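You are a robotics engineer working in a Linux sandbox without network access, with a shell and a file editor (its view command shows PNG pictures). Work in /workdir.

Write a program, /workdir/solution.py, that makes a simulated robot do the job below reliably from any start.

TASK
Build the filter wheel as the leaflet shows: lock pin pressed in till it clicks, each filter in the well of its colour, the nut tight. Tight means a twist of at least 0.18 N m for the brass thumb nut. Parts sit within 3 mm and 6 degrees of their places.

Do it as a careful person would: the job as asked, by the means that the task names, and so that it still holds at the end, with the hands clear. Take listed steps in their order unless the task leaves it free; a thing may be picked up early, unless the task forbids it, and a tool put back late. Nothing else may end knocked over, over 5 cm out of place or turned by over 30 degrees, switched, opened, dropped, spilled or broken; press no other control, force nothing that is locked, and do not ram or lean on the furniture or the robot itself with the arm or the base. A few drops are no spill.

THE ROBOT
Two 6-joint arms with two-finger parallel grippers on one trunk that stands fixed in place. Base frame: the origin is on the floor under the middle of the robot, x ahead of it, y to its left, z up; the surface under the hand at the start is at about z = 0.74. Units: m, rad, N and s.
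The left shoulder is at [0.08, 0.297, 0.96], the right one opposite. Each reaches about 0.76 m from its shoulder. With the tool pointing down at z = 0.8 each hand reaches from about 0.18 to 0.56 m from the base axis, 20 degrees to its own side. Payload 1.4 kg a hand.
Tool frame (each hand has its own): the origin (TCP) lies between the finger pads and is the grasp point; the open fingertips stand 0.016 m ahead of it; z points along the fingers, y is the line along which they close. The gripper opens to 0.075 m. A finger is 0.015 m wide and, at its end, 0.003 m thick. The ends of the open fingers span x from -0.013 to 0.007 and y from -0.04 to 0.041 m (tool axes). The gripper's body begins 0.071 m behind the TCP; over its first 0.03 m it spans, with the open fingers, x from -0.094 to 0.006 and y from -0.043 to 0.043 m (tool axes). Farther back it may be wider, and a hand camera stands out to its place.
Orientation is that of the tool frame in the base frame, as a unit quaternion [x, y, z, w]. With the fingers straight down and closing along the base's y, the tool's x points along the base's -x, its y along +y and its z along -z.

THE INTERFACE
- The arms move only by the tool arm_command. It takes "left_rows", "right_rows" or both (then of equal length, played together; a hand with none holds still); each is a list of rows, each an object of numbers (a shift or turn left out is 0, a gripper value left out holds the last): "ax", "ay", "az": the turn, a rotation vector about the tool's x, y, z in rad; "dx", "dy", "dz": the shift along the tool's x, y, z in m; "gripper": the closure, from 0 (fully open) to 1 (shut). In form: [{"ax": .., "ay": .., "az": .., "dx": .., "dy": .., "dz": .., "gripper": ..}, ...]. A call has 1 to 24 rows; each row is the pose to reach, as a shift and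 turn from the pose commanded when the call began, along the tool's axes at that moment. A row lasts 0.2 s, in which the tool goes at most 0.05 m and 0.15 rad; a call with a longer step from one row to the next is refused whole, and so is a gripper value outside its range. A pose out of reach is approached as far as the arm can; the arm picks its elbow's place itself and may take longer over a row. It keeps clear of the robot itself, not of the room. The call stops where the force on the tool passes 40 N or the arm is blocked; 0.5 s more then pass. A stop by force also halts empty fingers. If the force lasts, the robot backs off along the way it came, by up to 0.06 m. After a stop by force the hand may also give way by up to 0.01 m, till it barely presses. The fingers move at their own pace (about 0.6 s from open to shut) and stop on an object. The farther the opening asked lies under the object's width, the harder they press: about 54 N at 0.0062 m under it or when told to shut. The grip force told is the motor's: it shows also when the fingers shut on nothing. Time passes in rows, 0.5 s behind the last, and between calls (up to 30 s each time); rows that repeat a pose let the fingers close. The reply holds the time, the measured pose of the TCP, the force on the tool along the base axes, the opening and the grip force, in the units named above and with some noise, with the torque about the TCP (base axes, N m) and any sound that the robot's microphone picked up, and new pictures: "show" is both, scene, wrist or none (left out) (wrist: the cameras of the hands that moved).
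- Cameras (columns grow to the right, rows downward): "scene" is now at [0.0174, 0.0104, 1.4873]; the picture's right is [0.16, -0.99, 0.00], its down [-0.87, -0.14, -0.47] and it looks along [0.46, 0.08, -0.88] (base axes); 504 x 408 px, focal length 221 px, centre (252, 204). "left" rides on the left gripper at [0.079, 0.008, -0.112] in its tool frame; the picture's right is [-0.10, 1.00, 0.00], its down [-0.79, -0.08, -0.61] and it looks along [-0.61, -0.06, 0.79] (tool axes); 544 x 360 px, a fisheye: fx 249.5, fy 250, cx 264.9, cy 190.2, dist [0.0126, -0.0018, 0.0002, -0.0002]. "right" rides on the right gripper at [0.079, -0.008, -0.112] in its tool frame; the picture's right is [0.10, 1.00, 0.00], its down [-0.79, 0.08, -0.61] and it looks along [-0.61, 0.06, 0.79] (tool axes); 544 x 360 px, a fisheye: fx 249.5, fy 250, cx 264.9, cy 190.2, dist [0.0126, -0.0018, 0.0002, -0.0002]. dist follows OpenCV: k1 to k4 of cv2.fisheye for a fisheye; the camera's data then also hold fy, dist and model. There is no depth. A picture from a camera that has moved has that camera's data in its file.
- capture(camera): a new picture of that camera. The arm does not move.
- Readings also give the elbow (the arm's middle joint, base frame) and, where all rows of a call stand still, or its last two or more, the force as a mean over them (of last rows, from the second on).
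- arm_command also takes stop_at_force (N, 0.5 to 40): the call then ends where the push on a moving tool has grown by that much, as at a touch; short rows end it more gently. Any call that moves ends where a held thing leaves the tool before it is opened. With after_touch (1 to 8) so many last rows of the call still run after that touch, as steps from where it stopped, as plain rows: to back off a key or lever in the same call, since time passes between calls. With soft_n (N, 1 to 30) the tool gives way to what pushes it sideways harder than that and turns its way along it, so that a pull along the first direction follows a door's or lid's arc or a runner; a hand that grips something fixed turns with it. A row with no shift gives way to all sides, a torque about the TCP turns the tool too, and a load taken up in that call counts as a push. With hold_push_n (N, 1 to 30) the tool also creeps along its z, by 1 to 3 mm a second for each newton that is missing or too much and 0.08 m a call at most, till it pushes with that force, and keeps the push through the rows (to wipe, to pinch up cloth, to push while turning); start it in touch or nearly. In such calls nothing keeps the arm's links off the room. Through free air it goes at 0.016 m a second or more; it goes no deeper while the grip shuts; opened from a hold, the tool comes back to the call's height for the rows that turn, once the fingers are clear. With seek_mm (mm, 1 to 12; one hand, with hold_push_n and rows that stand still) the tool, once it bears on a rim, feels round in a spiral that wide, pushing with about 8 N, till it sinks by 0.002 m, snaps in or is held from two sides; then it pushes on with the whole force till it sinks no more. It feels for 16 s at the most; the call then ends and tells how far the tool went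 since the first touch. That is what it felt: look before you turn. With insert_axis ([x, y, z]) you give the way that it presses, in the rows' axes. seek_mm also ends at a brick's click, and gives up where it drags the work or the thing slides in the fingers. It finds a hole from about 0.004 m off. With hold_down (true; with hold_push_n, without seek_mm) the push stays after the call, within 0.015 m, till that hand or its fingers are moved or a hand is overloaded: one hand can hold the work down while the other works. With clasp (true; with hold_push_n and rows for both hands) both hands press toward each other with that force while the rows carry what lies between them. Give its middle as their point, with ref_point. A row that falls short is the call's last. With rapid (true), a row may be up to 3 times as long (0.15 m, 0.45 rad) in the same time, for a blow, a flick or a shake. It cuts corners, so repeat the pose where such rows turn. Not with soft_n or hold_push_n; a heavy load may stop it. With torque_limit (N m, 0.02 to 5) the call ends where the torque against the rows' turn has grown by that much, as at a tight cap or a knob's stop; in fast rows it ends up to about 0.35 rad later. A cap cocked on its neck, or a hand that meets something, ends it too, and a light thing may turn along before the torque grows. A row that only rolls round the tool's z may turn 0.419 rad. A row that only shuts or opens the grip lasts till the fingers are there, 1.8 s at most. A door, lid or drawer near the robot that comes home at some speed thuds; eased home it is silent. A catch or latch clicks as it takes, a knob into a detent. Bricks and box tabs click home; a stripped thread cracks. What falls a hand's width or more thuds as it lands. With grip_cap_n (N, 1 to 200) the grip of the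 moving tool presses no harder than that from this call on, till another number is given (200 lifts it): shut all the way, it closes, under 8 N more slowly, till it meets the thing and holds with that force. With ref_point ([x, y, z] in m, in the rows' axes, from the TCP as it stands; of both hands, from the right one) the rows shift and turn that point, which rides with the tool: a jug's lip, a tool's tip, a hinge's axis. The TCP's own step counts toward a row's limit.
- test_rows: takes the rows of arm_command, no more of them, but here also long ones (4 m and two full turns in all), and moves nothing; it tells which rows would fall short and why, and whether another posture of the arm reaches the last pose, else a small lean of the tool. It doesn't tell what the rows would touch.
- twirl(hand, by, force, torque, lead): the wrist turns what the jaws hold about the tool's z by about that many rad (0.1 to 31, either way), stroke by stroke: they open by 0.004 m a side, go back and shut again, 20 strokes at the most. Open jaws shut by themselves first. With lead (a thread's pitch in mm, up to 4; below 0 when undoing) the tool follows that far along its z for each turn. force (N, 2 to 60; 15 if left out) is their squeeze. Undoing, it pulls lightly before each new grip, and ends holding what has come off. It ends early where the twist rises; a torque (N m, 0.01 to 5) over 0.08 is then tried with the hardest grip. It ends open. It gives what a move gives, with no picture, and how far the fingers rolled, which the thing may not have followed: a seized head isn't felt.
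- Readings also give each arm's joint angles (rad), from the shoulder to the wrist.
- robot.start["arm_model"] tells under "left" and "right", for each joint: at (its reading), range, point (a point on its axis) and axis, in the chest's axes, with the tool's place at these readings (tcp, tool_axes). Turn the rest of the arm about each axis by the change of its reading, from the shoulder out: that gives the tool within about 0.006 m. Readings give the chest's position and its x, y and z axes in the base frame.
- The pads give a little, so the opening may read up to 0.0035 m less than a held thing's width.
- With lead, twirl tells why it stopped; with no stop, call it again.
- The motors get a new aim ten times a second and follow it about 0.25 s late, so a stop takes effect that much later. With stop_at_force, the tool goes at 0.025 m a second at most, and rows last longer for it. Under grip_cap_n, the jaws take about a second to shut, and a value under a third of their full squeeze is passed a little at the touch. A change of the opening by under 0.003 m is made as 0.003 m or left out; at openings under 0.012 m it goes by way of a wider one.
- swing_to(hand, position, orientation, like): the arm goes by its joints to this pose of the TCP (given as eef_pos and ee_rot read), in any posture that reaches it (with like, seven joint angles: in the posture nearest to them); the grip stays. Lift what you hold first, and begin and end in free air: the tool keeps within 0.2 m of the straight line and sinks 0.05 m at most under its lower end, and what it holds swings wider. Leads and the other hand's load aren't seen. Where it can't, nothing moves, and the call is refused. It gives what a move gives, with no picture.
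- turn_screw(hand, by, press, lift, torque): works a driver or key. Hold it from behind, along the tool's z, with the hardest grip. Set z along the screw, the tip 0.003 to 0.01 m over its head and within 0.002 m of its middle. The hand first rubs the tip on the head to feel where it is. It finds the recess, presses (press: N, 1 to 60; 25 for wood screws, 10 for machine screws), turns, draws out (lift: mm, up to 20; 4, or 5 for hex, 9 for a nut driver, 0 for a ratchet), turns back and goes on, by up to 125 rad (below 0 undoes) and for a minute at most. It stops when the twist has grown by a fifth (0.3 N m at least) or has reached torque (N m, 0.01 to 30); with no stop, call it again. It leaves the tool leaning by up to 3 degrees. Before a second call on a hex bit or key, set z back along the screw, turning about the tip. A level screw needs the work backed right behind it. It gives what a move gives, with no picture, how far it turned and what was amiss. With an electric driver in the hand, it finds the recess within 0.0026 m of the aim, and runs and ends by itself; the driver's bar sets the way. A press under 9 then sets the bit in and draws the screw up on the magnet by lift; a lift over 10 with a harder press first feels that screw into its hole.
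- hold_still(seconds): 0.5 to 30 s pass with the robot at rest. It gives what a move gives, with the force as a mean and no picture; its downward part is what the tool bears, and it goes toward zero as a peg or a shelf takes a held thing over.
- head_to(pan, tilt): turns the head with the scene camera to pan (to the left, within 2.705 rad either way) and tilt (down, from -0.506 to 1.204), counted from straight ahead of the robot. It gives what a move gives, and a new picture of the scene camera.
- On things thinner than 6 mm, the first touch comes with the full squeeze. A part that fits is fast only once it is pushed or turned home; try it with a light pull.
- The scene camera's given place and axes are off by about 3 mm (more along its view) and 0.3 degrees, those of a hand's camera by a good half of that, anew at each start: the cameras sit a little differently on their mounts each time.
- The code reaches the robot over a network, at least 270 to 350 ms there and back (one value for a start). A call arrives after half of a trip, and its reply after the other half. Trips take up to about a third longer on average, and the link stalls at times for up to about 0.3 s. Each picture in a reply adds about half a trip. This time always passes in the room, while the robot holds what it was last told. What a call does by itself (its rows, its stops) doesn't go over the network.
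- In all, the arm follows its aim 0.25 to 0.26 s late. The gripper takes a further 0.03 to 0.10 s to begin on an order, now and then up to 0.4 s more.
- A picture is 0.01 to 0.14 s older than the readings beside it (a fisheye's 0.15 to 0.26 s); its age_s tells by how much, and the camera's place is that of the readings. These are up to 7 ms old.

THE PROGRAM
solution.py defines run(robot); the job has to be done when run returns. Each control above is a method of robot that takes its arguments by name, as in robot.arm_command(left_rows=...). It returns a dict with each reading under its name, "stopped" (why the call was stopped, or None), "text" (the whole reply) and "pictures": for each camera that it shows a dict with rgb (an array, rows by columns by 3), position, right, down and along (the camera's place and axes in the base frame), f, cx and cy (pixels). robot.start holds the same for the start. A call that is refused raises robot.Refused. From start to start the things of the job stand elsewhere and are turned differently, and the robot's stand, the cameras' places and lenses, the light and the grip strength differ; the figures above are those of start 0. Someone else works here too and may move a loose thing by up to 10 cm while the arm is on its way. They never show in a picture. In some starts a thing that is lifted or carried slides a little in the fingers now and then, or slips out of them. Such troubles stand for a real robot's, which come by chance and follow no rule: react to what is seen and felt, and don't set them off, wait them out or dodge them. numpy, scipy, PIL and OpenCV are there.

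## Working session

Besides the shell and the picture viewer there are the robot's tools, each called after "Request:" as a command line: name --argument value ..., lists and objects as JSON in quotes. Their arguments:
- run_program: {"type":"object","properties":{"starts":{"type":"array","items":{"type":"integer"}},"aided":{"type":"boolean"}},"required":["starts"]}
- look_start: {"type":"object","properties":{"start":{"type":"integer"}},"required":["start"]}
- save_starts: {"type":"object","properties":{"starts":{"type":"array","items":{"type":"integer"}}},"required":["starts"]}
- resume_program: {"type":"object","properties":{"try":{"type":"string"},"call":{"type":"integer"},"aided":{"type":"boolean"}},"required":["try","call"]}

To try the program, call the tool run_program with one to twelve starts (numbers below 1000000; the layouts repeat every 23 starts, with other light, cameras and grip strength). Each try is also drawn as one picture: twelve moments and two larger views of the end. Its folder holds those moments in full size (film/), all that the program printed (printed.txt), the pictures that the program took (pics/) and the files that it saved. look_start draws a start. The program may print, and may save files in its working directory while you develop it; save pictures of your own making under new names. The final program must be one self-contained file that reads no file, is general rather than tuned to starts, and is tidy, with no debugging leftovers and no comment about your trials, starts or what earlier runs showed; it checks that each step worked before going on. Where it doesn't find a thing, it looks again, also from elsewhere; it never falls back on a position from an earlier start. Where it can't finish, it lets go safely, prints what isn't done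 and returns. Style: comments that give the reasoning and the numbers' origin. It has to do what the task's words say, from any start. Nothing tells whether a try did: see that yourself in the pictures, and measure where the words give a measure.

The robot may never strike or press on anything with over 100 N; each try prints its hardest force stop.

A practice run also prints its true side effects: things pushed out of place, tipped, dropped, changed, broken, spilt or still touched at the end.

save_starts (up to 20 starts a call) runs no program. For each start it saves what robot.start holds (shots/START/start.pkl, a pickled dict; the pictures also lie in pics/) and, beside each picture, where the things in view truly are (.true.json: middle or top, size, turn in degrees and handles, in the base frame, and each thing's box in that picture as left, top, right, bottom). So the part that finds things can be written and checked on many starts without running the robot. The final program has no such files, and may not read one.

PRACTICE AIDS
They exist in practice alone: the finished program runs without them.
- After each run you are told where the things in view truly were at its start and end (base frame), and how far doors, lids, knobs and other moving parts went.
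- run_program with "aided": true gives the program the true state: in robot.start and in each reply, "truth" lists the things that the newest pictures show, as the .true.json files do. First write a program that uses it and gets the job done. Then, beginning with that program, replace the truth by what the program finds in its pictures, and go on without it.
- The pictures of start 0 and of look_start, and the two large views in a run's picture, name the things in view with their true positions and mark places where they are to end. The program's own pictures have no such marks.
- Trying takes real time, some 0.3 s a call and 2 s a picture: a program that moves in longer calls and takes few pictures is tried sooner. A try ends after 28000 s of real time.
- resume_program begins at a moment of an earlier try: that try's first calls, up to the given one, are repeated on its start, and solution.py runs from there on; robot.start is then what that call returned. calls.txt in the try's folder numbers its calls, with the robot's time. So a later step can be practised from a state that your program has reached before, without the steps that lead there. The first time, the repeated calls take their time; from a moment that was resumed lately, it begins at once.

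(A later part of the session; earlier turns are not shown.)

```bash
cd /workdir; ls; ls tmp | head -100; wc -l src/*.py solution.py; diff <(cat tmp/sol_065.py) solution.py && echo same; cat build.sh
```

```text
L
build.sh
dev
pics
runs
shots
solution.py
src
start0
tmp
tools_view.py
a.png
a2.py
aims.py
b.png
b1.py
b2.py
ba.pkl
ba.py
bl.py
c.png
c1.py
c2.py
c3.py
cf1.py
cfa.pkl
cfb.pkl
ck503.pkl
col.pkl
col.py
dr.py
dr2.py
ds
ds.py
e1.pkl
e1.py
e10.py
e11.py
e12.py
e13.py
e14.py
e15.py
e16.py
e17.py
e2.py
e3.py
e4.py
e5.py
e6.py
ed.py
em.py
em2.py
em3.py
ev.py
f_job_old.py
fake62.py
far.py
fc.pkl
fc1.py
fc2.py
fc3.py
fc4.py
fcr.pkl
fing.py
fing2.py
fv.pkl
k.py
last.py
last2.py
m.py
m0.png
m1.png
map.py
mask.png
mk.py
mk2.py
mv.py
mv2.py
nt0.py
nt2.py
nt3.py
nt4.py
nt5.py
nt6.py
nt7.py
o0.png
o0.txt
o1
o1.png
o1.txt
o2
o2.png
o2.txt
o3.png
o4.png
o5.png
old
ov.py
p5.py
patches5.pkl
patches9.pkl
pin1.py
pin62.py
pin62b.py
pinlen.py
pinrep.py
pinrep0.pkl
pinrep1.pkl
pinstat.py
pl_54.txt
pl_56.txt
   177 src/a_geom.py
   216 src/b_shapes.py
   684 src/c_vision.py
   211 src/d_arm.py
   228 src/e_plan.py
   626 src/f_job.py
  2165 solution.py
  4307 total
same
#!/bin/bash
# concatenates the sources into dev/core.py
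cd /workdir && cat src/[a-z]_*.py > dev/core.py
```

```bash
cd /workdir; cat src/e_plan.py
```

```text
# ---------------------------------------------------------------- choosing a grip
#
# Every part is round, and the jaws close across its axis. So a part keeps its slant to the
# fingers while it is carried: to tilt it, the hand leans differently at the two ends of the way.

PLAY = 5 * MM       # between each open finger and the part
TIPS = np.array([[6.6, 0, 16.8], [-6.9, 0, 13.8]]) * MM     # the corners of a finger's end
FLANKS = np.array([[1, 0, 0], [-1, 0, 0.895]])      # the normals of its two narrow sides
# Over the bare table the gripper's rack allows about -38 degrees, and the camera 50.
LEANS = np.array([-46, -43, -40, -37, -34, -30, -25, -12, 0, 10, 20, 30, 40, 44, 47, 50, 53, 56, 60]) * DEG
YAWS = np.arange(-180, 180, 10) * DEG

# A way for a part to rest: the middle of its gripped length, its tilt for a hand with one of these
# yaws, how far below that middle the fingers may go, how hard it may have to be pushed there, from
# how high it has to come down, and by how much an open finger may brush a neighbour.
Rest = namedtuple('Rest', 'middle tilt yaws depth push lift brush', defaults=[0, 0.04, 0])
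Leg = namedtuple('Leg', 'merit arm hold start start_yaw end end_yaw')
# The tool's axes and opening, its place beside the part (from the part's middle), and its way from there.
Shove = namedtuple('Shove', 'merit arm R opening beside stroke')


def rests(name, middle, axis):
    """The ways to describe a part with this axis: a tilted one can be taken from either end."""
    tilt = np.arccos(np.clip(axis[2], -1, 1))
    if np.sin(tilt) < 0.2:
        ways = [(np.pi * (axis[2] < 0), YAWS)]
    else:
        ways = [(tilt, [heading(-axis)]), (-tilt, [heading(axis)])]
    depth = underside(name, ways[0][0]) - (max(GRIPS[name].clear, 1.5 * MM) if tilt < 1 else 1.5 * MM)
    return [Rest(middle, tilt, yaws, depth) for tilt, yaws in ways]


def hold_for(name, slant, *ends):
    """The part's middle and axis in the tool's axes, where the pads overlap it most."""
    R, grip = attitude(0, slant), GRIPS[name]
    ahead, up = np.meshgrid(np.arange(-25, 25, 0.5), np.arange(-25, 25, 0.5))
    places = np.c_[ahead.ravel(), 0 * up.ravel(), up.ravel()] * MM
    for end in ends:
        vertical = rot(end.tilt * EY) @ EZ
        places = places[places @ vertical + np.min(TIPS @ R.T @ vertical) > -end.depth - 1e-6]
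    touch = np.outer(np.linspace(-0.5, 0.5, 9), (grip.high - grip.low) * EZ)
    x, _, z = np.moveaxis((touch - places[:, None]) @ R / MM, 2, 0)
    inside = np.minimum.reduce([6.6 - x, 15 + 0.217 * x - 0.976 * z, 14.4 + 0.745 * x - 0.667 * z, (z + 20) / 2])
    return -places[np.argmax(np.tanh(inside / 4).sum(1))] @ R, EZ @ R


def tool_pose(hold, middle, axis, yaw):
    """The pose in which a tool with this yaw has its part at this middle, with this axis."""
    def triad(first, across):
        normal = unit(np.cross(first, across))
        return np.array([first, normal, np.cross(first, normal)])

    R = triad(axis, polar(1, yaw + np.pi / 2)).T @ triad(hold[1], EY)
    return middle - R @ hold[0], R


class Planner:
    """Finds the next leg of a part's way to its seat."""

    GOOD = 1.2      # merit of a leg with some room and some reach to spare at both ends
    POOR = 0.8      # and of one with hardly any at one end

    def __init__(self, arms, part):
        self.arms, self.part, self.world = arms, part, arms[0].world
        width = GRIPS[part.name].width
        self.spheres, self.holds, self.stances = hull(width + 2 * PLAY), {}, {}
        # The spindle is thin enough to pass between those spheres, so it is tested the other way round.
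        self.fingers = hand_shape(width)[:4] + hand_shape(width + 2 * PLAY)[:4]
        heights = np.arange(44, 105, 6) * MM
        self.spindle = np.array([self.world.parts['lamp'].point(height * EZ) for height in heights])
        self.girth = np.where(heights < 88 * MM, 5, 3) * MM

    def merit(self, arm, hold, rest, yaw):
        """How well an arm can stand at the part, push on it and rise from it; 0 if it cannot."""
        chain, spheres = arm.chain, self.spheres
        p, R = tool_pose(hold, rest.middle, axis_of(yaw, rest.tilt), yaw)
        q, margin = arm.hand.joints_for(p, R)
        if margin < 0.02:
            return 0
        margin = min(margin, arm.hand.joints_for(p + rest.lift * EZ, R)[1])
        failures = arm.shunned(p, R)
        room = min(self.world.clearance(p, R, spheres, self.part) + rest.brush * (1 - failures / 2),
                   *(np.min(solid.gap((self.spindle - p) @ R) - self.girth) for solid in self.fingers))
        if rest.push:
            aim = arm.pushing(q, -rest.push * EZ)
            place, axes = chain.forward(aim)[:2]
            margin = min(margin, *(aim - chain.low), *(chain.high - aim))
            room = min(room, *(TRUNK.gap(place + spheres[:, :3] @ axes.T) - spheres[:, 3] + 15 * MM))
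        if margin < 0.02 or room <= 0:
            return 0
        off = abs(wrap(yaw - heading(rest.middle - chain.shoulder)))
        merit = 0.6 * np.sqrt(min(margin / 0.4, 1)) + np.sqrt(min(room / (7 * MM), 1)) - 0.1 * off
        return max(merit, 0.01) * 0.6 ** failures

    def stance(self, arm, hold, rest):
        """(merit, yaw) of the best way to stand at a rest, or None."""
        key = arm.side, *hold[0], *hold[1], *rest.middle, rest.tilt, rest.brush, *rest.yaws
        if key not in self.stances:
            self.stances[key] = max((self.merit(arm, hold, rest, yaw), yaw) for yaw in rest.yaws)
        return self.stances[key] if self.stances[key][0] else None

    def leg(self, starts, ends, upright=0.5):
        """The best way to carry the part in one grip, or None. Each rad of lean costs so much merit."""
        options = []
        for arm, start, end, lean in itertools.product(self.arms, starts, ends, LEANS):
            last = wrap(lean - start.tilt + end.tilt)
            if LEANS[0] - 1e-6 < last < LEANS[-1] + 1e-6:
                key = lean, start.tilt, end.tilt, start.depth, end.depth
                if key not in self.holds:
                    self.holds[key] = hold_for(self.part.name, lean - start.tilt, start, end)
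                hold = self.holds[key]
                here = self.stance(arm, hold, start)
                there = here and self.stance(arm, hold, end)
                if there:
                    merit = here[0] + there[0] - upright * (abs(lean) + abs(last))
                    options.append(Leg(merit, arm, hold, start, here[1], end, there[1]))
        return max(options, key=lambda leg: leg.merit, default=None)

    def sweep(self, rest):
        """For turning a seated part: arm, hold, and the widest range of yaw that a hand can cover."""
        options = []
        for arm, lean in itertools.product(self.arms, np.arange(0, 41, 10) * DEG):
            hold = hold_for(self.part.name, lean, rest)
            yaws = heading(rest.middle - arm.chain.shoulder) + np.arange(-120, 121, 5) * DEG
            for good, run in itertools.groupby(yaws, lambda yaw: self.merit(arm, hold, rest, yaw) > 0.7):
                run = list(run)
                if good and len(run) > 4:
                    options.append((run[-1] - run[0] - 2 * lean, arm, hold, run[0], run[-1]))
        if not options:
            raise Trouble('no hand can turn the ' + self.part.name)
        return max(options, key=lambda option: option[0])[1:]

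    def spots(self, near):
        """Free places on the table, those that both arms reach with ease first."""
        span = max(solid.radius for solid in self.part.solids)
        edge, top = self.world.parts['floor'].pose()[0][0], self.world.table.pose()[0][2]
        grid = np.array([(x, y, top + 5 * MM) for x in np.arange(edge + span + 0.03, 0.6, 0.02)
                         for y in np.arange(-0.3, 0.55, 0.02)])
        room = np.array([self.world.room(point[None], self.part)[0] for point in grid]) - span
        cost = 0.3 * np.linalg.norm(grid - near, axis=1) + grid[:, 0] - 4 * np.minimum(room, 0.045)
        chosen = []
        for point in grid[room > 0.022][np.argsort(cost[room > 0.022])]:
            if all(np.linalg.norm(point - old) > 0.06 for old in chosen):
                chosen.append(point)
                yield point - 5 * MM * EZ

    def route(self, seat, brush=0.0):
        """The first leg toward the seat: right there if it can be, else to a spot on the table
        where the other arm or another grip can take over."""
        name, axis = self.part.name, self.part.pose()[1][:, 2]
        starts = [rest._replace(brush=brush) for rest in rests(name, self.part.point(waist(name)), axis)]
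        direct = self.leg(starts, [seat])
        if direct and direct.merit > self.GOOD:
            return direct
        axes = [] if name == 'pin' else [EZ] if axis[2] > -0.5 else [-EZ]
        if name == 'pin' or axis[2] < 0.5:
            axes += [polar(1, yaw) for yaw in YAWS[::2]]
        options = [(direct.merit + 0.3, direct)] if direct else []
        for spot in itertools.islice(self.spots((starts[0].middle + seat.middle) / 2), 12):
            for way in axes:
                stops = rests(name, spot + underside(name, np.arccos(way[2])) * EZ, way)
                first = self.leg(starts, stops)
                second = first and self.leg(stops, [seat])
                if second:
                    options.append((min(first.merit, second.merit), first))
                elif first:     # no further from there yet, but nearer the robot or more upright
                    gain = way[2] - axis[2] + 4 * (starts[0].middle[0] - spot[0])
                    options += [(gain + 0.1 * first.merit - 10, first)] if gain > 0.3 else []
            if options and max(option[0] for option in options) > self.GOOD + 0.3:
                break
        return max(options, key=lambda option: option[0], default=(0, None))[1]

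    def shove(self, seat):
        """A Shove of the part over the table, toward where a hand can grip it, or None.

        The hand is rolled onto its side, and its lower finger pushes. That way it can lean more and
        reaches 3 cm farther than for a grip. Opened, it also rides high enough to clear the lamp."""
        part, world, hulls = self.part, self.world, {opening: hull(opening) for opening in (0, 0.035, 0.07)}
        middle, axis = part.point(waist(part.name)), part.pose()[1][:, 2]
        span = max(solid.radius for solid in part.solids) if abs(axis[2]) > 0.9 else part.span
        spot = np.r_[next(self.spots(middle), middle)[:2], middle[2]]
        # The fingertip goes down to half the part's height: friction on the table would hold the soft arm back.
        depth = (crown(part)[2] - world.table.pose()[0][2]) / 2

        def helps(shift):
            if world.room(np.linspace(middle, middle + shift, 6)[1:], part).min() < span + 4 * MM:
                return False
            stops = rests(part.name, middle + shift, axis)
            leg = self.leg(stops, [seat]) or self.leg(stops, rests(part.name, spot, axis))
            return leg and leg.merit > self.GOOD

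        def plan(arm, R, opening, way):
            points = hulls[opening][:, :3] @ R.T
            tip = points[hulls[opening][:, 2] > 0, 2].min()
            points = points[points[:, 2] < tip + depth]
            front = points[points @ way > np.max(points @ way) - 2 * MM].mean(0)
            # The finger starts 7 mm short of the part, and ends before a round part slips off to the side.
            beside = np.r_[-front[:2], crown(part)[2] - depth - tip - middle[2]] - (span + 7 * MM) * way
            stroke, room = 40 * MM * way, 7 * MM
            for p in np.linspace(middle + beside, middle + beside + stroke, 4):
                room = min(room, *(0.1 * arm.hand.joints_for(p + up * EZ, R)[1] for up in (0, 0.05)))
                room = min(room, world.clearance(p, R, hulls[opening], part)) if room > 2 * MM else room
                if room <= 2 * MM:
                    return None
            # Room counts, and an upright hand. A part on its side would roll off, unless pushed along its axis.
            merit = room / MM - 2 * R[2, 2] + 4 * abs(axis @ way) - 4 * arm.shunned(middle + beside, R)
            return Shove(merit, arm, R, opening, beside, stroke)

        hands = [(arm, attitude(heading(middle - arm.chain.shoulder) + yaw * DEG, lean * DEG) @ rot(roll * DEG * EZ))
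                 for arm, yaw, lean, roll
                 in itertools.product(self.arms, range(-40, 41, 10), range(30, 66, 5), range(-120, 121, 30)) if roll]
        options = []
        for way in (polar(1, yaw) for yaw in YAWS if np.cos(yaw) < 0.6):
            # The part goes where the finger's side faces, so that has to be within 23 degrees of the way.
            plans = [plan(arm, R, opening, way) for arm, R in hands for opening in hulls
                     if np.max(unit(FLANKS @ R.T * [1, 1, 0]) @ way) > 0.92]
            best = max(filter(None, plans), key=lambda option: option.merit, default=None)
            strokes = best and next((count for count in range(1, 5) if helps(count * 33 * MM * way)), None)
            options += [best._replace(merit=best.merit - strokes)] if strokes else []
        return max(options, key=lambda option: option.merit, default=None)


def crown(part):
    """The middle of a resting part's top."""
    tilt = np.arccos(np.clip(part.pose()[1][2, 2], -1, 1))
    return part.point(waist(part.name)) + underside(part.name, np.pi - tilt) * EZ
```

```bash
cd /workdir; cat src/f_job.py
```

```text
# ---------------------------------------------------------------- the job

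# Where each part's underside belongs, in the lamp's axes, and the heights above that (mm) at which
# it has to pass a rim: the stud's end at 104 mm, the spindle's shoulder and the turret's hub at 86,
# the window's rim, the tab, and the wells' rings.
SEATS = {'collar': (38 * MM * EZ, (66, 48)),
         'diffuser': (WINDOW, (3,)),
         'turret': (52 * MM * EZ, (52, 34)),
         'pin': (SOCKET + 3.5 * MM * EZ, (14.5,)),
         **{name: (well + 56.2 * MM * EZ, (4.8,)) for name, well in WELLS.items()},
         'keeper': (72 * MM * EZ, (14,)),
         'washer': (87 * MM * EZ, (17,)),
         'nut': (102.5 * MM * EZ, (1.5,))}      # where it meets the thread
THREAD = 5.5 * MM       # from there down to the washer
# The leaflet's order, in stages: each is looked over before the next one covers it.
STAGES = [('collar', 'diffuser'), ('turret', 'pin', *WELLS), ('keeper', 'washer', 'nut')]
# The lead-ins take a part from about 2 mm off. If it stays on a rim, it is tried that far ahead of
# the hand or aside, and then farther along the camera's line of sight, where a picture tells least.
DODGES = np.array([(0, 0, 0), (0, 0, 0), (2, 0, 0), (-2, 0, 0), (0, 2, 0), (0, -2, 0), (4.5, 0, 0), (-4.5, 0, 0)]) * MM
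# The pin meets the socket 10 mm above its seat. A light push sets it against the catch, at 5 mm.
SET_PUSH, SET_HEIGHT = 14, 8 * MM
# With the tab's hole within 5 mm of the socket, a pin that is low enough and over the socket must be
# in that hole. Beyond that it may have slid off the tab's side.
TAB_PLAY = 5 * MM / SOCKET[0]


class Job:
    def __init__(self, robot):
        self.robot, self.world = robot, World(robot.start)
        self.arms = [Arm(robot, self.world, side) for side in ('left', 'right')]
        self.arm, self.parts = self.arms[0], self.world.parts
        self.lamp, self.turret = self.parts['lamp'], self.parts['turret']
        self.done, self.clicked = set(), False

    def use(self, arm):
        """One arm works at a time; the other waits at its side."""
        for other in self.arms:
            if other is not arm and not other.held:
                self.arm = other
                other.park()
        self.arm = arm or next((other for other in self.arms if other.held), self.arm)
        return arm

    # ------------------------------------------------------------ finding things

    def overview(self):
        self.use(None)
        return self.world.head_view(self.robot.head_to(pan=0.15, tilt=1.0)['pictures']['scene'])

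    def peer(self, point, distance, aside=0.0):
        """Look at a point with the nearer hand's camera, or the loaded one's; None if out of reach."""
        arms = [arm for arm in self.arms if arm.held] or self.arms
        for arm in sorted(arms, key=lambda arm: np.linalg.norm(point - arm.chain.shoulder)):
            pose = arm.vantage(point, distance, aside)
            if pose:
                self.use(arm).travel(*pose, opening=None if arm.held else 0.075, look=True)
                return arm.view
        return None

    def lookouts(self, near):
        """(view, centre, reach) for a search: around a point, then with the head, then all over."""
        top, edge = self.world.table.pose()[0][2], self.parts['floor'].pose()[0][0]
        if near is not None:
            near = np.r_[near[:2], top]
            yield self.peer(near, 0.33), near, 0.13
        yield self.overview(), np.array([0.55, 0.1, top]), np.array([0.55 - edge, 0.6])
        for y, x in itertools.product((0.5, 0.28, 0.06, -0.16, -0.38), (edge + 0.1, edge + 0.32)):
            yield self.peer(np.array([x, y, top]), 0.33), np.array([x, y, top]), 0.13

    def locate(self, part):
        """Search for a part, and make sure of each find from close by."""
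        self.done.discard(part.name)
        near = part.pose()[0] if part.known else None
        if part.known and part.name in SEATS and np.linalg.norm(self.offset(part)[:2]) < 0.03:
            if self.over_seat(part):
                return
        part.known, tried = False, []
        for view, centre, reach in self.lookouts(near):
            finds = self.world.search(view, part, centre, reach) if view else []
            for find in finds[:4]:
                if find.score > 0.42 and all(np.linalg.norm((find.place - old)[:2]) > 0.025 for old in tried):
                    tried.append(find.place)
                    if self.inspect(part, find):
                        return
        raise Trouble(f'the {part.name} is nowhere to be seen')

    def over_seat(self, part):
        """A part lost over its seat may have dropped into it, or hang on the way there."""
        part.known = False
        view = self.peer(self.seat(part).middle, 0.2)
        if view is None:
            return False
        self.confirm(self.lamp)

        def shown(up):
            self.fix(part, up)
            return self.world.shows(view, part)

        heights = np.arange(-THREAD * (part.name == 'nut'), SEATS[part.name][1][0] * MM, 1.5 * MM)
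        shown(max(heights, key=shown))
        self.world.belief.loosen(part.slot, part.loose)
        self.world.observe(view)
        return self.evident(view, part)

    def inspect(self, part, find):
        """Have a close look at a find. Tells whether the part's place is known after that."""
        world, distance = self.world, 0.2 + part.span
        world.lay(part, *find[1:])
        point = part.point(part.middle)
        view = self.peer(point, distance)
        part.known = False
        finds = world.search(view, part, point, 0.04) if view else []
        if not finds or finds[0].score < 0.45:
            return False
        world.lay(part, *finds[0][1:])
        world.observe(view)
        if world.shows(view, part) < 0.55:
            part.known = False
            return False
        name = world.identify(view, part)
        if name != part.name:
            world.exchange(part, self.parts[name])
            return part.known
        if part.name == 'pin':
            world.face_pin(view)
        if finds[0].tilt or finds[0].place[2]:      # one view leaves its height or its axis in doubt
            for aside in (0.7, -0.7):
                self.peer(part.point(part.middle), distance, aside)
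        return True

    def refresh(self):
        """Other things may have been moved, too: find them anew, to keep clear of them."""
        view = self.overview()
        for name, agreement in self.world.observe(view).items():
            if agreement < 0.4 and self.parts[name].parent is self.world.table and name != 'lamp':
                self.parts[name].known = False
        self.world.survey(view)

    def confirm(self, part):
        """The last picture has to bear out a part's place. A small part scores 0.5 or more where
        it is; the lamp may be out of view, and still agrees by half when it is 2 cm off."""
        arm = self.arm
        if part is self.lamp and self.turret.parent is part and 'pin' not in self.done:
            self.follow_turret()
        if arm.seen.get('lamp', 1) < 0.58 if part is self.lamp else self.world.shows(arm.view, part) < 0.35:
            raise Lost(part)

    def tab_miss(self):
        """The turn that would bring the turret's tab over the socket."""
        return -heading(self.lamp.pose()[1].T @ self.turret.pose()[1][:, 0])

    def follow_turret(self):
        """Till it is pinned, the turret spins at a touch: take its turn from the last picture."""
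        turret, arm, before = self.turret, self.arm, self.turret.R

        def shown(turn):
            turret.R = rot(turn * EZ) @ before
            return self.world.shows(arm.view, turret) + 0.05 * (turn == 0)

        shown(max(np.arange(-40, 41, 2) * DEG, key=shown))
        self.world.belief.loosen(turret.slot, spreads(0, 0, 0, 2))
        arm.seen = self.world.observe(arm.view)
        if arm.held is self.parts['pin'] and abs(self.tab_miss()) > TAB_PLAY:
            raise Trouble('the tab has been pushed off the socket')

    def mistaken(self, part, name):
        if name != part.name:
            self.world.exchange(part, self.parts[name])
            raise Trouble(f'that is the {name}, not the {part.name}')

    # ------------------------------------------------------------ carrying a part

    def seat(self, part, push=0):
        (place, gates), waistline = SEATS[part.name], waist(part.name)
        depth, lift = waistline[2] - GRIPS[part.name].clear, max(gates[0] + 15, 40) * MM
        return Rest(self.lamp.point(place + waistline), 0.0, YAWS, depth, push, lift)

    def offset(self, part):
        """From its seat to the part, in the lamp's axes."""
        return (part.point(waist(part.name)) - self.seat(part).middle) @ self.lamp.pose()[1]

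    def down(self, part):
        miss = self.offset(part)
        low = miss[2] < SET_HEIGHT and abs(self.tab_miss()) < TAB_PLAY if part.name == 'pin' else miss[2] < 2.2 * MM
        return low and np.linalg.norm(miss[:2]) < 2.6 * MM

    def placed(self, part):
        return part.parent is self.lamp and self.down(part)

    def evident(self, view, part):
        # The diffuser only turns a yellow window white, and the nut hides most of the washer.
        return self.world.shows(view, part) > (0.1 if part.name in PALE else 0.3)

    def seated(self, part):
        return self.placed(part) and self.evident(self.arm.view, part)

    def fix(self, part, up=0.0):
        """A seated part is one with the lamp from now on; only the turret's turn matters."""
        spin = heading(self.lamp.pose()[1].T @ part.pose()[1][:, 0])
        part.loose, part.known = spreads(1, 1, 1, 2), True
        part.put(self.lamp, SEATS[part.name][0] + up * EZ, rot(spin * EZ), spreads(0.3, 0.3, 0.2, 1))

    def clamp(self, part, stand):
        """Bring the open fingers to the pose that stand() gives, and shut them on the part."""
        arm = self.arm
        arm.send(arm.easing(*stand()), look=True)
        miss = stand()[0] - arm.hand.pose()[0]
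        if np.linalg.norm(miss) > 2 * MM:
            arm.send(arm.easing(*stand()))
            if np.linalg.norm(stand()[0] - arm.hand.pose()[0]) > PLAY:
                arm.failed.append(stand())
                raise Lost(part, 'does not come between the fingers')
        arm.stay(opening=0)
        # The pads give by up to 3.5 mm.
        if not -4.5 * MM < arm.hand.opening - GRIPS[part.name].width < 1.5 * MM:
            if part.name == 'collar' and -3 * MM < arm.hand.opening - GRIPS['nut'].width < 0:
                self.mistaken(part, 'nut')
            raise Lost(part, 'is not in the grip')
        self.world.grasp(part, arm.hand)
        arm.held = part

    def grip(self, part, leg):
        """Come down on a part, looking on the way whether it is still there."""
        arm, name = self.use(leg.arm), part.name

        def stand(up=0.0):
            axis, yaw = part.pose()[1][:, 2], leg.start_yaw
            if len(leg.start.yaws) == 1:
                yaw = heading(-axis * leg.start.tilt)
            p, R = tool_pose(leg.hold, part.point(waist(name)), axis_of(yaw, leg.start.tilt), yaw)
            return p + up * EZ, R

        arm.travel(*stand(0.06), opening=GRIPS[name].width + 2 * PLAY, look=True)
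        self.confirm(part)
        self.mistaken(part, self.world.identify(arm.view, part))
        if np.linalg.norm(part.point(waist(name)) - leg.start.middle) > 15 * MM:
            raise Trouble(f'the {name} needs another grip')
        arm.send(arm.line(*stand(0.025)), look=True)
        self.confirm(part)
        self.clamp(part, stand)
        arm.stay(look=True)

    def hold(self):
        """The held part's middle and axis in the tool's axes."""
        p, R = self.arm.held.local()
        return p + R @ waist(self.arm.held.name), R[:, 2]

    def lower(self, rows, p, R, force=2.5):
        """After these rows go on down to a pose, and bear on what is there."""
        arm = self.arm
        end = arm.pushing(arm.joints(p, R), -force * EZ)
        count = 5 + int(np.linalg.norm(arm.chain.forward(end)[0] - arm.chain.forward(rows[-1])[0]) / 0.008)
        arm.send(rows + shaken(np.linspace(rows[-1], end, count + 1)[1:]), look=True)

    def push(self, force):
        """Push the held part down and slacken again, all in one call: a soft arm that is left far
        behind its aim counts as blocked. The jolt of the pin's click may stop the call."""
        arm = self.arm
        peak = arm.pushing(arm.hand.q, -force * EZ)
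        try:
            arm.send([*np.linspace(arm.aim, peak, 10)[1:], peak, peak, *np.linspace(peak, arm.aim, 10)], look=True)
        except Trouble:
            if not (arm.held and 'snap' in arm.told):
                raise
        finally:
            self.clicked |= 'snap' in arm.told

    def release(self, play=PLAY):
        """Slacken first: a tense arm would jump when the jaws open."""
        arm = self.arm
        arm.send(arm.paced([arm.hand.q], 0.02))
        part = arm.let_go()
        arm.stay(opening=GRIPS[part.name].width + 2 * play)
        return part

    def set_down(self, rest, yaw):
        """Put the held part on the table."""
        arm, part = self.arm, self.arm.held

        def over(up):
            return tool_pose(self.hold(), rest.middle + up * EZ, axis_of(yaw, rest.tilt), yaw)

        arm.travel(*over(0.025), look=True)
        self.lower(arm.easing(*over(3 * MM)), *over(0), force=1.5)
        self.release()
        place, tilt = part.point(waist(part.name)) * [1, 1, 0], round(rest.tilt / (90 * DEG)) * 90 * DEG
        self.world.lay(part, place, yaw if tilt else heading(part.pose()[1][:, 0]), tilt)
        # A part on its side would roll far at a touch: it comes to rest between the fingers first.
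        arm.stay(opening=GRIPS[part.name].width + 4 * PLAY if tilt else None, look=True)
        arm.rise(0.05, look=True)

    def put_away(self):
        """Put the held part on a free spot, in whichever way the present grip allows. If need be it
        comes down askew, on an edge, and settles as the fingers open."""
        arm, name = self.arm, self.arm.held.name
        planner, options = Planner([arm], arm.held), []
        spots = list(itertools.islice(planner.spots(arm.hand.pose()[0]), 16))
        for askew in (0, 8, -8, 16, -16, 28, -28, 40, -40):
            for spot, level in itertools.product(spots, (90, -90) if name == 'pin' else (0, 90, -90, 180)):
                tilt = (level + askew) * DEG
                rest = Rest(spot + underside(name, tilt) * EZ, tilt, YAWS, 0)
                stance = planner.stance(arm, self.hold(), rest)
                options += [(stance[0] - abs(level) / 90, rest, stance[1])] if stance else []
            if options:
                return self.set_down(*max(options, key=lambda option: option[0])[1:])
        raise Trouble(f'there is no place to put the {name} down')

    def centre(self, goal):
        """Over the lamp, correct the hand till it is within 1 mm of the pose that goal() gives."""
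        for _ in range(3):
            self.arm.hover(*goal())
            self.confirm(self.lamp)
            miss = np.linalg.norm((goal()[0] - self.arm.hand.pose()[0])[:2])
            if miss < 1 * MM:
                return
        if miss > 4 * MM:
            self.arm.failed.append(goal())
            raise Trouble(f'the {self.arm.held.name} does not come over its seat')

    def insert(self, part, yaw):
        """Thread the held part past each rim on the way to its seat."""
        arm, gates = self.arm, np.array(SEATS[part.name][1]) * MM

        def over(up, aside=np.zeros(3)):
            return tool_pose(self.hold(), self.seat(part).middle + up * EZ + aside, EZ, yaw)

        def entry(up, dodge):
            """The pin makes for the hole in the tab, wherever a touch has turned that."""
            tab = (self.turret.point(SOCKET) - self.lamp.point(SOCKET)) * [1, 1, 0]
            return over(up, dodge + tab * (part.name == 'pin'))

        arm.travel(*over(gates[0] + 0.022), look=True)
        self.confirm(self.lamp)
        for gate in gates:
            for dodge in DODGES @ rot(-yaw * EZ):
                if gate == gates[0]:
                    self.centre(lambda: entry(gate + 9 * MM, dodge))
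                else:
                    arm.send(arm.easing(*entry(gate + 9 * MM, dodge)), look=True)
                self.lower(arm.easing(*entry(gate + 0.5 * MM, dodge)), *entry(max(gate - 6 * MM, 0), dodge))
                miss = self.offset(part)
                if miss[2] < max(gate - 2.4 * MM, 2.2 * MM) and np.linalg.norm(miss[:2]) < 7 * MM:
                    break
            else:
                arm.failed.append(over(0))
                raise Trouble(f'the {part.name} stays on a rim')
        if part.name == 'pin':
            # The turret turns along with the pin, so the socket can only be missed along that arc.
            for dodge in np.outer((0, 0, 1.5, -1.5, 3, -3, 0), self.lamp.pose()[1][:, 1] * MM):
                self.lower(arm.easing(*over(12 * MM, dodge)), *over(6 * MM, dodge))
                self.follow_turret()
                self.push(SET_PUSH)
                if self.offset(part)[2] < SET_HEIGHT:
                    return
            raise Trouble('the pin misses the socket')
        if gates[-1] > 6 * MM:
            self.lower(arm.line(*over(2 * MM), stride=0.008), *over(0))
        if self.offset(part)[2] > 2.2 * MM:     # cocked on the spindle, perhaps
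            self.push(6)
        if self.offset(part)[2] > 2.2 * MM:
            arm.failed.append(over(0))
            raise Trouble(f'the {part.name} does not go down')

    def leave(self, up=0.0):
        """Let go of a part on the lamp, and see that it stays there."""
        part = self.release()
        self.fix(part, up)
        self.arm.rise(0.045, look=True)
        if not self.seated(part):
            raise Lost(part, 'is not seen in its seat')
        self.fix(part, up)

    def shove(self, part, plan):
        """Push a part over the table with one finger, and see how far it has come."""
        _, arm, R, opening, beside, stroke = plan

        def place(up=0.0):
            return part.point(waist(part.name)) + beside + up * EZ

        start = place()
        arm.failed.append((start, R))       # till the part is seen to have moved
        self.use(arm).travel(place(0.055), R, opening=opening, look=True)
        self.confirm(part)
        arm.send(arm.line(place(0.03), R), look=True)
        arm.send(arm.easing(place(), R))
        arm.send(shaken(arm.paced(arm.straight((place(), R), (place() + stroke, R)), 0.006)))
        arm.rise(0.05)
        part.known = False
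        arm.stay(look=True)
        part.known, origin = True, part.p

        def shown(share):
            part.p = origin + share * stroke
            return self.world.shows(arm.view, part)

        shown(max(np.linspace(0, 1.1, 23), key=shown))
        self.world.belief.loosen(part.slot, part.loose)
        arm.seen = self.world.observe(arm.view)
        self.confirm(part)
        if np.linalg.norm(place() - start) > 10 * MM:
            arm.failed.pop()

    def bring(self, part):
        """Take a part one leg of its way to its seat."""
        is_pin = part.name == 'pin'
        if is_pin and part.pose()[1][2, 2] < 0.5 and self.peer(part.point(part.middle), 0.2):
            self.confirm(part)
            self.world.face_pin(self.arm.view)
        planner, seat = Planner(self.arms, part), self.seat(part, SET_PUSH * is_pin)
        leg = planner.route(seat) or planner.route(seat, brush=2.5 * MM)
        # A shove beats a cramped grip, unless the part lies on its side and would roll.
        cramped = leg is None or leg.merit < planner.POOR and abs(part.pose()[1][2, 2]) > 0.9
        plan = cramped and planner.shove(seat)
        if plan:
            self.shove(part, plan)
            return
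        if leg is None:
            raise Lost(part, 'lies where no hand gets at it')
        self.grip(part, leg)
        self.arm.rise(0.03, look=True)
        if leg.end is seat:
            self.insert(part, leg.end_yaw)
            self.leave(self.offset(part)[2] * is_pin)
        else:
            self.set_down(leg.end, leg.end_yaw)

    # ------------------------------------------------------------ working on a seated part

    def lock_pin(self):
        """Take the pin anew, from as straight above as can be: a leaning hand is too soft for the
        push. Push harder and harder, till it clicks."""
        pin = self.parts['pin']
        # Before the catch the pin stands 5 mm high, and the pictures tell that to 2 mm.
        if self.offset(pin)[2] < (3 * MM if self.clicked else 0):
            return
        rest = self.seat(pin, 35)
        rest = rest._replace(middle=pin.point(waist('pin')), depth=rest.depth - 2 * MM)     # it may slide in the jaws
        leg = Planner(self.arms, pin).leg([rest], [rest], upright=3)
        if leg is None:
            raise Trouble('no hand can press the pin')
        self.grip(pin, leg)
        self.clicked = False
        for force in range(19, 50, 5):
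            self.push(force)
            if self.clicked:
                self.push(SET_PUSH)     # the click comes a little short of the stop
                if self.offset(pin)[2] < 3 * MM:
                    print(f'The pin has clicked, under a push of {force} N.')
                    return self.leave()
                break
        self.leave(self.offset(pin)[2])
        raise Trouble('the pin is not locked')

    def turner(self, part):
        """Hover over a part on the spindle. Gives the range of yaw in which the hand can turn it,
        and the hand's pose as a function of the yaw and the part's height over its seat."""
        arm, hold, low, high = Planner(self.arms, part).sweep(self.seat(part)._replace(lift=0.04))
        self.use(arm)
        return low, high, lambda yaw, up: tool_pose(hold, self.seat(part).middle + up * EZ, EZ, yaw)

    def arc(self, stand, up, first, last, stride):
        yaws = np.linspace(first, last, 2 + int(abs(last - first) / 0.1))[1:]
        return self.arm.paced([self.arm.joints(*stand(yaw, up)) for yaw in yaws], stride)

    def align_turret(self):
        """Turn the turret by its hub till the tab's hole is over the socket: 0.4 degrees is 0.6 mm."""
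        turret, miss = self.turret, self.tab_miss
        for _ in range(8):
            if abs(miss()) < 0.4 * DEG:
                return
            low, high, stand = self.turner(turret)
            arm, turn = self.arm, np.clip(miss(), low - high + 0.1, high - low - 0.1)
            yaw, last = (low + high - turn) / 2, abs(turn - miss()) < 1e-6
            arm.travel(*stand(yaw, 0.03), opening=GRIPS['turret'].width + 2 * PLAY, look=True)
            self.confirm(self.lamp)
            self.clamp(turret, lambda: stand(yaw, 0))
            for _ in range(4):
                arm.send(self.arc(stand, 0, yaw, yaw + turn, 0.025), look=True)
                yaw, turn = yaw + turn, miss()
                if not last or abs(turn) < 0.2 * DEG or abs(turn) > 0.1:
                    break
            self.fix(self.release())
            arm.rise(0.04, look=True)
        raise Trouble('the tab does not come over the socket')

    def tighten_nut(self):
        """Run the nut down, stroke by stroke, and tighten it.

        The wrist's friction reads as up to 0.1 N m, so a reading of 0.28 proves the 0.18 asked for.
        The aim is a reading of 0.36, well short of where the pads slip on the knurl. A finger
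        that catches on something reads the same, so a second, fresh grip has to bear it out."""
        nut = self.parts['nut']
        low, high, stand = self.turner(nut)
        arm, turned, proofs = self.arm, 0.0, 0
        # The fingers open wide, to stay off the washer on their way back.
        arm.travel(*stand(high, 0.03), opening=GRIPS['nut'].width + 4 * PLAY, look=True)
        self.confirm(self.lamp)

        def twist():
            return arm.reply[arm.side + '_ft_torque'][2]

        # The thread has a pitch of 1 mm, so about 6 turns are expected.
        while turned < 10 * 2 * np.pi:
            up = self.offset(nut)[2]
            self.clamp(nut, lambda: stand(high, up))
            if not proofs:
                stride = 0.02 if up < 1.5 * MM - THREAD else 0.04
                arm.send(self.arc(stand, up, high, low + 0.3 * (high - low > 1), stride), torque_limit=0.2)
            middle = (low + high) / 2
            yaw, most = middle + wrap(heading(arm.hand.pose()[1][:, 1]) - np.pi / 2 - middle), twist()
            for _ in range(14 if proofs or most > 0.13 or arm.reply['stopped'] else 0):
                if most > 0.36 or yaw < low:
                    break
                arm.send(self.arc(stand, up, yaw, yaw - 2.5 * DEG, 0.02))
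                yaw, most = yaw - 2.5 * DEG, max(most, twist())
            turned, proofs = turned + max(high - yaw, 0.5), (proofs + 1) * (most > 0.28)
            self.release(2 * PLAY)
            self.fix(nut, max(up - (high - yaw) / (2 * np.pi) * MM, -THREAD))
            if proofs == 2:
                print(f'The nut is tight: the wrist reads {most:.2f} N m.')
                arm.rise(0.045, look=True)
                return
            arm.send(self.arc(stand, up, yaw, high, 0.04))
        raise Trouble('the nut does not get tight')

    # ------------------------------------------------------------ the whole

    def advance(self, part):
        """Do the next thing that this part needs."""
        for needed in (self.lamp, part):
            if not needed.known:
                self.locate(needed)
        if not self.placed(part):
            if part.name == 'pin':
                self.clicked = False
                self.align_turret()
            self.bring(part)
            return
        if part.name == 'pin':
            self.lock_pin()
        if part.name == 'nut':
            self.tighten_nut()
        self.done.add(part.name)

    def look_over(self, parts):
        for aside in (0, 0.7, -0.7):
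            if parts and self.peer(self.lamp.point(60 * MM * EZ), 0.24, aside):
                self.confirm(self.lamp)
                parts = [part for part in parts if not self.seated(part)]
        if parts:
            raise Lost(parts[0], 'is not seen in its seat')

    def withdraw(self):
        """Slacken the arm, and take the hand up from whatever it touches. A part in its seat stays."""
        arm = self.arm
        if arm.parked:
            return
        if arm.held and self.lamp.known and self.down(arm.held):
            part = self.release()
            self.fix(part, self.offset(part)[2] * (part.name in ('pin', 'nut')))
        arm.send(arm.paced([arm.hand.q], 0.02))
        if not arm.held and arm.reply[arm.side + '_finger_force'] > 3:
            arm.stay(opening=arm.hand.opening + 2 * PLAY)
        arm.rise(np.clip(TABLE + 0.2 - arm.hand.pose()[0][2], 0, 0.04), look=True)

    def recover(self, trouble):
        """After a mishap: get the hand free and empty, and find what has gone astray."""
        lost = trouble.part if isinstance(trouble, Lost) else None
        self.withdraw()
        if lost is self.lamp:
            self.locate(lost)
        if self.arm.held:
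            self.put_away()
        if lost and lost is not self.lamp:
            self.locate(lost)
        self.refresh()

    def build(self):
        self.world.survey(self.overview())
        for stage in STAGES:
            self.complete([self.parts[name] for name in stage])
        self.use(None)

    def complete(self, parts):
        """Work on the first part that is not done, till all are; a part gets up to 20 steps."""
        trouble, steps = None, Counter()
        while True:
            part = next((part for part in parts if part.name not in self.done), None)
            steps[part] += 1
            if steps[part] > 20:
                raise Trouble(str(trouble or 'it takes too many steps'))
            try:
                if trouble:
                    self.recover(trouble)
                    trouble = None
                elif part:
                    self.advance(part)
                else:
                    return self.look_over(parts)
            except (Trouble, self.robot.Refused) as error:
                trouble = error
                print('Setback:', error)

    def give_up(self):
        """Leave with the hands empty and clear, as far as that can be done."""
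        def unload():
            if self.arm.held:
                self.put_away()

        for step in (self.withdraw, unload, lambda: self.use(None)):
            try:
                step()
            except (Trouble, self.robot.Refused) as error:
                print('Setback:', error)


def run(robot):
    job = Job(robot)
    try:
        job.build()
        print('The filter wheel is built.')
    except Exception as error:      # whatever has gone wrong, the hands must end empty and clear
        job.give_up()
        print(f'Stopped: {error}. Not done:', ', '.join(name for name in SEATS if name not in job.done))
```

```bash
cd /workdir; python tmp/last.py 065; cat tmp/last.py; cat tmp/sl7.py; cat L; cat dev/dj.py
```

```text
import sys,glob,cv2,numpy as np,re
ims=[]
for d in sorted(glob.glob('/workdir/runs/%s_start*'%sys.argv[1]),key=lambda d:int(d.split('start')[-1])):
    f=sorted([p for p in glob.glob(d+'/pics/*.png') if 'scene' not in p],key=lambda p:int(p.split('/')[-1].split('_')[0]))[-1]
    im=cv2.imread(f)[75:285,150:390]; im=cv2.resize(im,None,fx=1.6,fy=1.6,interpolation=cv2.INTER_CUBIC)
    cv2.putText(im,d.split('_')[-1]+' '+f.split('/')[-1],(4,14),0,.5,(0,255,255),1); ims.append(im)
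while len(ims)%4: ims.append(0*ims[0])
cv2.imwrite('/workdir/tmp/a.png',np.vstack([np.hstack(ims[i:i+4]) for i in range(0,len(ims),4)]))
from sl4 import *
FACES=unit(np.array([[1,0,0],[-1,0,.895]]))
def explore(job,name,openings,yaws,leans,rolls,dirs,length=.03,gap=.007):
    W=job.world; part=job.parts[name]; top=crown(part); middle=part.point(waist(name)); span=max(s.radius for s in part.solids)
    depth=(top[2]-W.table.pose()[0][2])/2
    for op in openings:
      sph=hull(op)
      for d in dirs:
        res=[]; way=polar(1,d*DEG)
        for arm,yaw,lean,roll in itertools.product(job.arms,yaws,leans,rolls):
            R=attitude(heading(top-arm.chain.shoulder)+yaw*DEG,lean*DEG)@rot(roll*DEG*EZ)
            sq=unit(FACES@R.T*[1,1,0])@way
            if sq.max()<.9: continue
            pts=sph[:,:3]@R.T; tip=pts[sph[:,2]>0,2].min(); pts=pts[pts[:,2]<tip+depth]
            front=pts[pts@way>np.max(pts@way)-2*MM].mean(0); beside=np.r_[-front[:2],top[2]-middle[2]-depth-tip]-(span+gap)*way
            r=[]
            for k in(0,1,.5):
                p=middle+beside+k*(length+gap)*way; reach=.1*min(arm.hand.joints_for(p+u*EZ,R)[1] for u in(0,.05))
                r.append((reach,W.clearance(p,R,sph,part) if reach>0 else -1))
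                if min(r[-1])<0: break
            r=np.min(r,0); res.append((min(r)*1e3,arm.side,yaw,lean,roll,int(sq.argmax()),round(sq.max(),2),(r*1e3).round(1)))
        res.sort(key=lambda x:-x[0]); print('opening',op,'dir',d,'n>2:',sum(r[0]>2 for r in res),'n>4:',sum(r[0]>4 for r in res),*[r[1:] for r in res[:2] if r[0]>0])
if __name__=='__main__':
    job,T=load('/workdir/runs/039_start26/ck248.pkl'); t=time.time(); print(heading(crown(job.parts['washer'])-job.arms[1].chain.shoulder)/DEG)
    explore(job,'washer',(0,.035,.07),range(-50,51,10),range(40,70,5),range(-120,121,30),(100,120,140,160,-80,-100,-120,-140)); print(time.time()-t)
    job,T=load('/workdir/runs/066_start106/ck182.pkl')
    explore(job,'blue',(.035,.07),range(-50,51,10),range(40,70,5),range(-120,121,30),(80,100,120,140,-80,-100)); print(time.time()-t)
#!/bin/bash
# prints a run's log without plain calls; -a keeps them; -s short
f=$(ls -d /workdir/runs/$1* | head -1)/log.txt
if [ "$2" = -a ]; then cut -c1-220 $f
elif [ "$2" = -s ]; then grep -E '^(>>|END|Traceback|\w*Error| LOCATE| located| SLIDE)|seated \w+ False' $f | cut -c1-${3:-150}; grep -E '^  #[0-9]+ .*(STOP|heard|out of reach)' $f | sed -E 's/ F \[[^]]*\] open [0-9.]+ [0-9.]+//' | cut -c1-${3:-150}
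else grep -v -E '^  #[0-9]+ ' $f | cut -c1-200; grep -E '^  #[0-9]+ .*(STOP|heard|out of reach)' $f | cut -c1-200; fi
"""Dev harness: runs the Job with logging against the truth."""
from dv import *
import core,traceback,os
class Rec(Log):
    def __getattr__(s,name):
        fn=Log.__getattr__(s,name)
        def call(**kw):
            r=fn(**kw)
            s.rec.append((s.n,name,kw,{k:({c:{a:b for a,b in p.items() if a!='rgb'} for c,p in v.items()} if k=='pictures' and v else v) for k,v in r.items()}))
            return r
        return call
R=None
def err(part):
    t=R.now.get(part.name)
    return '-' if t is None else '%s'%((centre(part)-t['c'])*1e3).round(1)
def rel(job,part):
    T=R.T; n=part.name
    if n not in R.now or 'lamp' not in T: return '-'
    return '%s t%d'%((rot(-T['lamp']['yaw']*DEG*EZ)@(T[n]['c']-T['lamp']['c']*[1,1,0]-TABLE*EZ-MID[n]*MM*EZ)*1e3-SEATS[n][0]*1e3).round(1),T[n]['tilt'])
def tilt(part): return np.arccos(np.clip(part.pose()[1][2,2],-1,1))/DEG
def lean(arm): z=arm.hand.pose()[1]; return np.arcsin(z[:,2]@np.cross(z[:,1],EZ))/DEG
class DJob(Job):
    def tell(s,tag,part): R.say('  %s #%d bel %s t%.0f true %s agr %.2f lamp %.2f'%(tag,R.n,(s.offset(part)*1e3).round(1),tilt(part),rel(s,part),s.arm.seen.get(part.name,-1),s.arm.seen.get('lamp',-1)))
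    def advance(s,part):
        if not (part.known and s.lamp.known and s.placed(part)) or part.name in('pin','nut'):
            s.save(); R.say('STEP',part.name,'#%d'%R.n,'err',((centre(part)-R.T[part.name]['c'])*1e3).round(0) if part.known and part.name in R.T else part.known)
        return Job.advance(s,part)
    def confirm(s,part):
        sh=s.world.shows(s.arm.view,part) if part is not s.lamp else 1
        if s.arm.seen.get(part.name,1)<.7 or sh<.55: R.say("  confirm #%d"%R.n,part.name,"%.2f shows %.2f"%(s.arm.seen.get(part.name,-1),sh),err(part))
        Job.confirm(s,part)
    def grip(s,part,leg):
        R.say(' grip',leg.arm.side,'merit %.1f'%leg.merit,'tilt %.0f>%.0f'%(leg.start.tilt/DEG,leg.end.tilt/DEG),'to',leg.end.middle); Job.grip(s,part,leg)
        R.say('  held #%d lean %.0f open %.1f agr %.2f err %s tilt %.0f true %s'%(R.n,lean(s.arm),s.arm.hand.opening*1e3,s.arm.seen.get(part.name,-1),err(part),tilt(part),R.T.get(part.name,{}).get('tilt')))
    def lower(s,*a,**k):
        if s.arm.held: s.tell('above',s.arm.held)
        Job.lower(s,*a,**k)
        if s.arm.held: s.tell('lower',s.arm.held)
    def seated(s,part): ok=Job.seated(s,part); s.tell('seated %s %s %.2f'%(part.name,ok,s.world.shows(s.arm.view,part)),part); return ok
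    def locate(s,part): R.say(' LOCATE',part.name,R.T.get(part.name)); Job.locate(s,part); R.say(' located',err(part),'tilt %.0f'%tilt(part),R.T.get(part.name))
    def inspect(s,part,find): R.say('  inspect #%d %.2f'%(R.n,find.score),find.place*1e3,'tilt %.0f'%(find.tilt/DEG)); return Job.inspect(s,part,find)
    def shove(s,part,plan): R.say(' SLIDE',plan.arm.side,plan.opening,'merit %.1f'%plan.merit,plan.beside*1e3,plan.stroke*1e3,'lean %.0f'%(np.arccos(-plan.R[2,2])/DEG),R.T.get(part.name,{}).get('c',0)*1e3); Job.shove(s,part,plan); R.say('  slid #%d'%R.n,err(part),R.T[part.name]['c']*1e3,R.T[part.name]['tilt'],'shows %.2f'%s.world.shows(s.arm.view,part))
    def recover(s,t): R.say('RECOVER #%d'%R.n,t); s.save(t); Job.recover(s,t)
    def align_turret(s):
        n=R.n; Job.align_turret(s); R.say(' aligned #%d-%d true'%(n,R.n),R.T['turret']['yaw']-R.T['lamp']['yaw'] if 'turret' in R.T else '')
    def release(s,*p):
        a=s.arm
        if a.held.name=='nut': R.say('  nut #%d twist %.2f z %.1f true %s'%(R.n,a.reply[a.side+'_ft_torque'][2],a.held.pose()[0][2]*1e3-740,R.T.get('nut',{}).get('z')))
        return Job.release(s,*p)
    def push(s,f): part=s.arm.held; Job.push(s,f); s.tell('push %d %s'%(f,s.clicked),part)
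    def save(s,t=None):
        s.pending=None if t is None else (str(t),t.part.name if isinstance(t,Lost) else None)
        s.hook(None); pickle.dump((s,R.T),open('ck%d.pkl'%R.n,'wb')); s.hook(R)
    def hook(s,r):
        s.robot=r
        for a in s.arms: a.robot=r
    def resume(s):
        if s.pending: s.recover(Lost(s.parts[s.pending[1]]) if s.pending[1] else Trouble(s.pending[0]))
        for stage in STAGES:
            if not s.done>=set(stage): s.complete([s.parts[n] for n in stage])
        s.use(None)
def go(robot,ck=None,body=None):
    global R
    import shutil; shutil.copy(core.__file__,"core_used.py"); R=Rec(robot); t0=time.time(); core.print=lambda *a: R.say('>>',*a); res='ok'
    if ck:
        job,T=pickle.load(open(ck,'rb')); R.T={**T,**R.T}; R.now={}; R.n=int(ck.split('ck')[-1][:-4]); job.hook(R); job.turret=job.parts['turret']; [setattr(a,'droop',np.zeros(3)) for a in job.arms if len(a.droop)!=3]
    else: R.now={}; job=DJob(R)
    try:
        if body: body(job,R)
        elif ck: job.resume()
        else: job.build()
    except Trouble as e: res='TROUBLE %s'%e; job.give_up()
    except Exception: res='EXC'; R.say(traceback.format_exc())
    R.head_to(pan=.15,tilt=1.0)
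    pickle.dump((robot.start,R.rec),open('rec.pkl','wb'))
    R.say('END',res,'done',len(job.done),'calls',R.n,'real %.0f'%(time.time()-t0),'|',*['%s %s'%(n[:3],rel(job,job.parts[n])) for n in SEATS if n in R.now])
    print(res,len(job.done))
```

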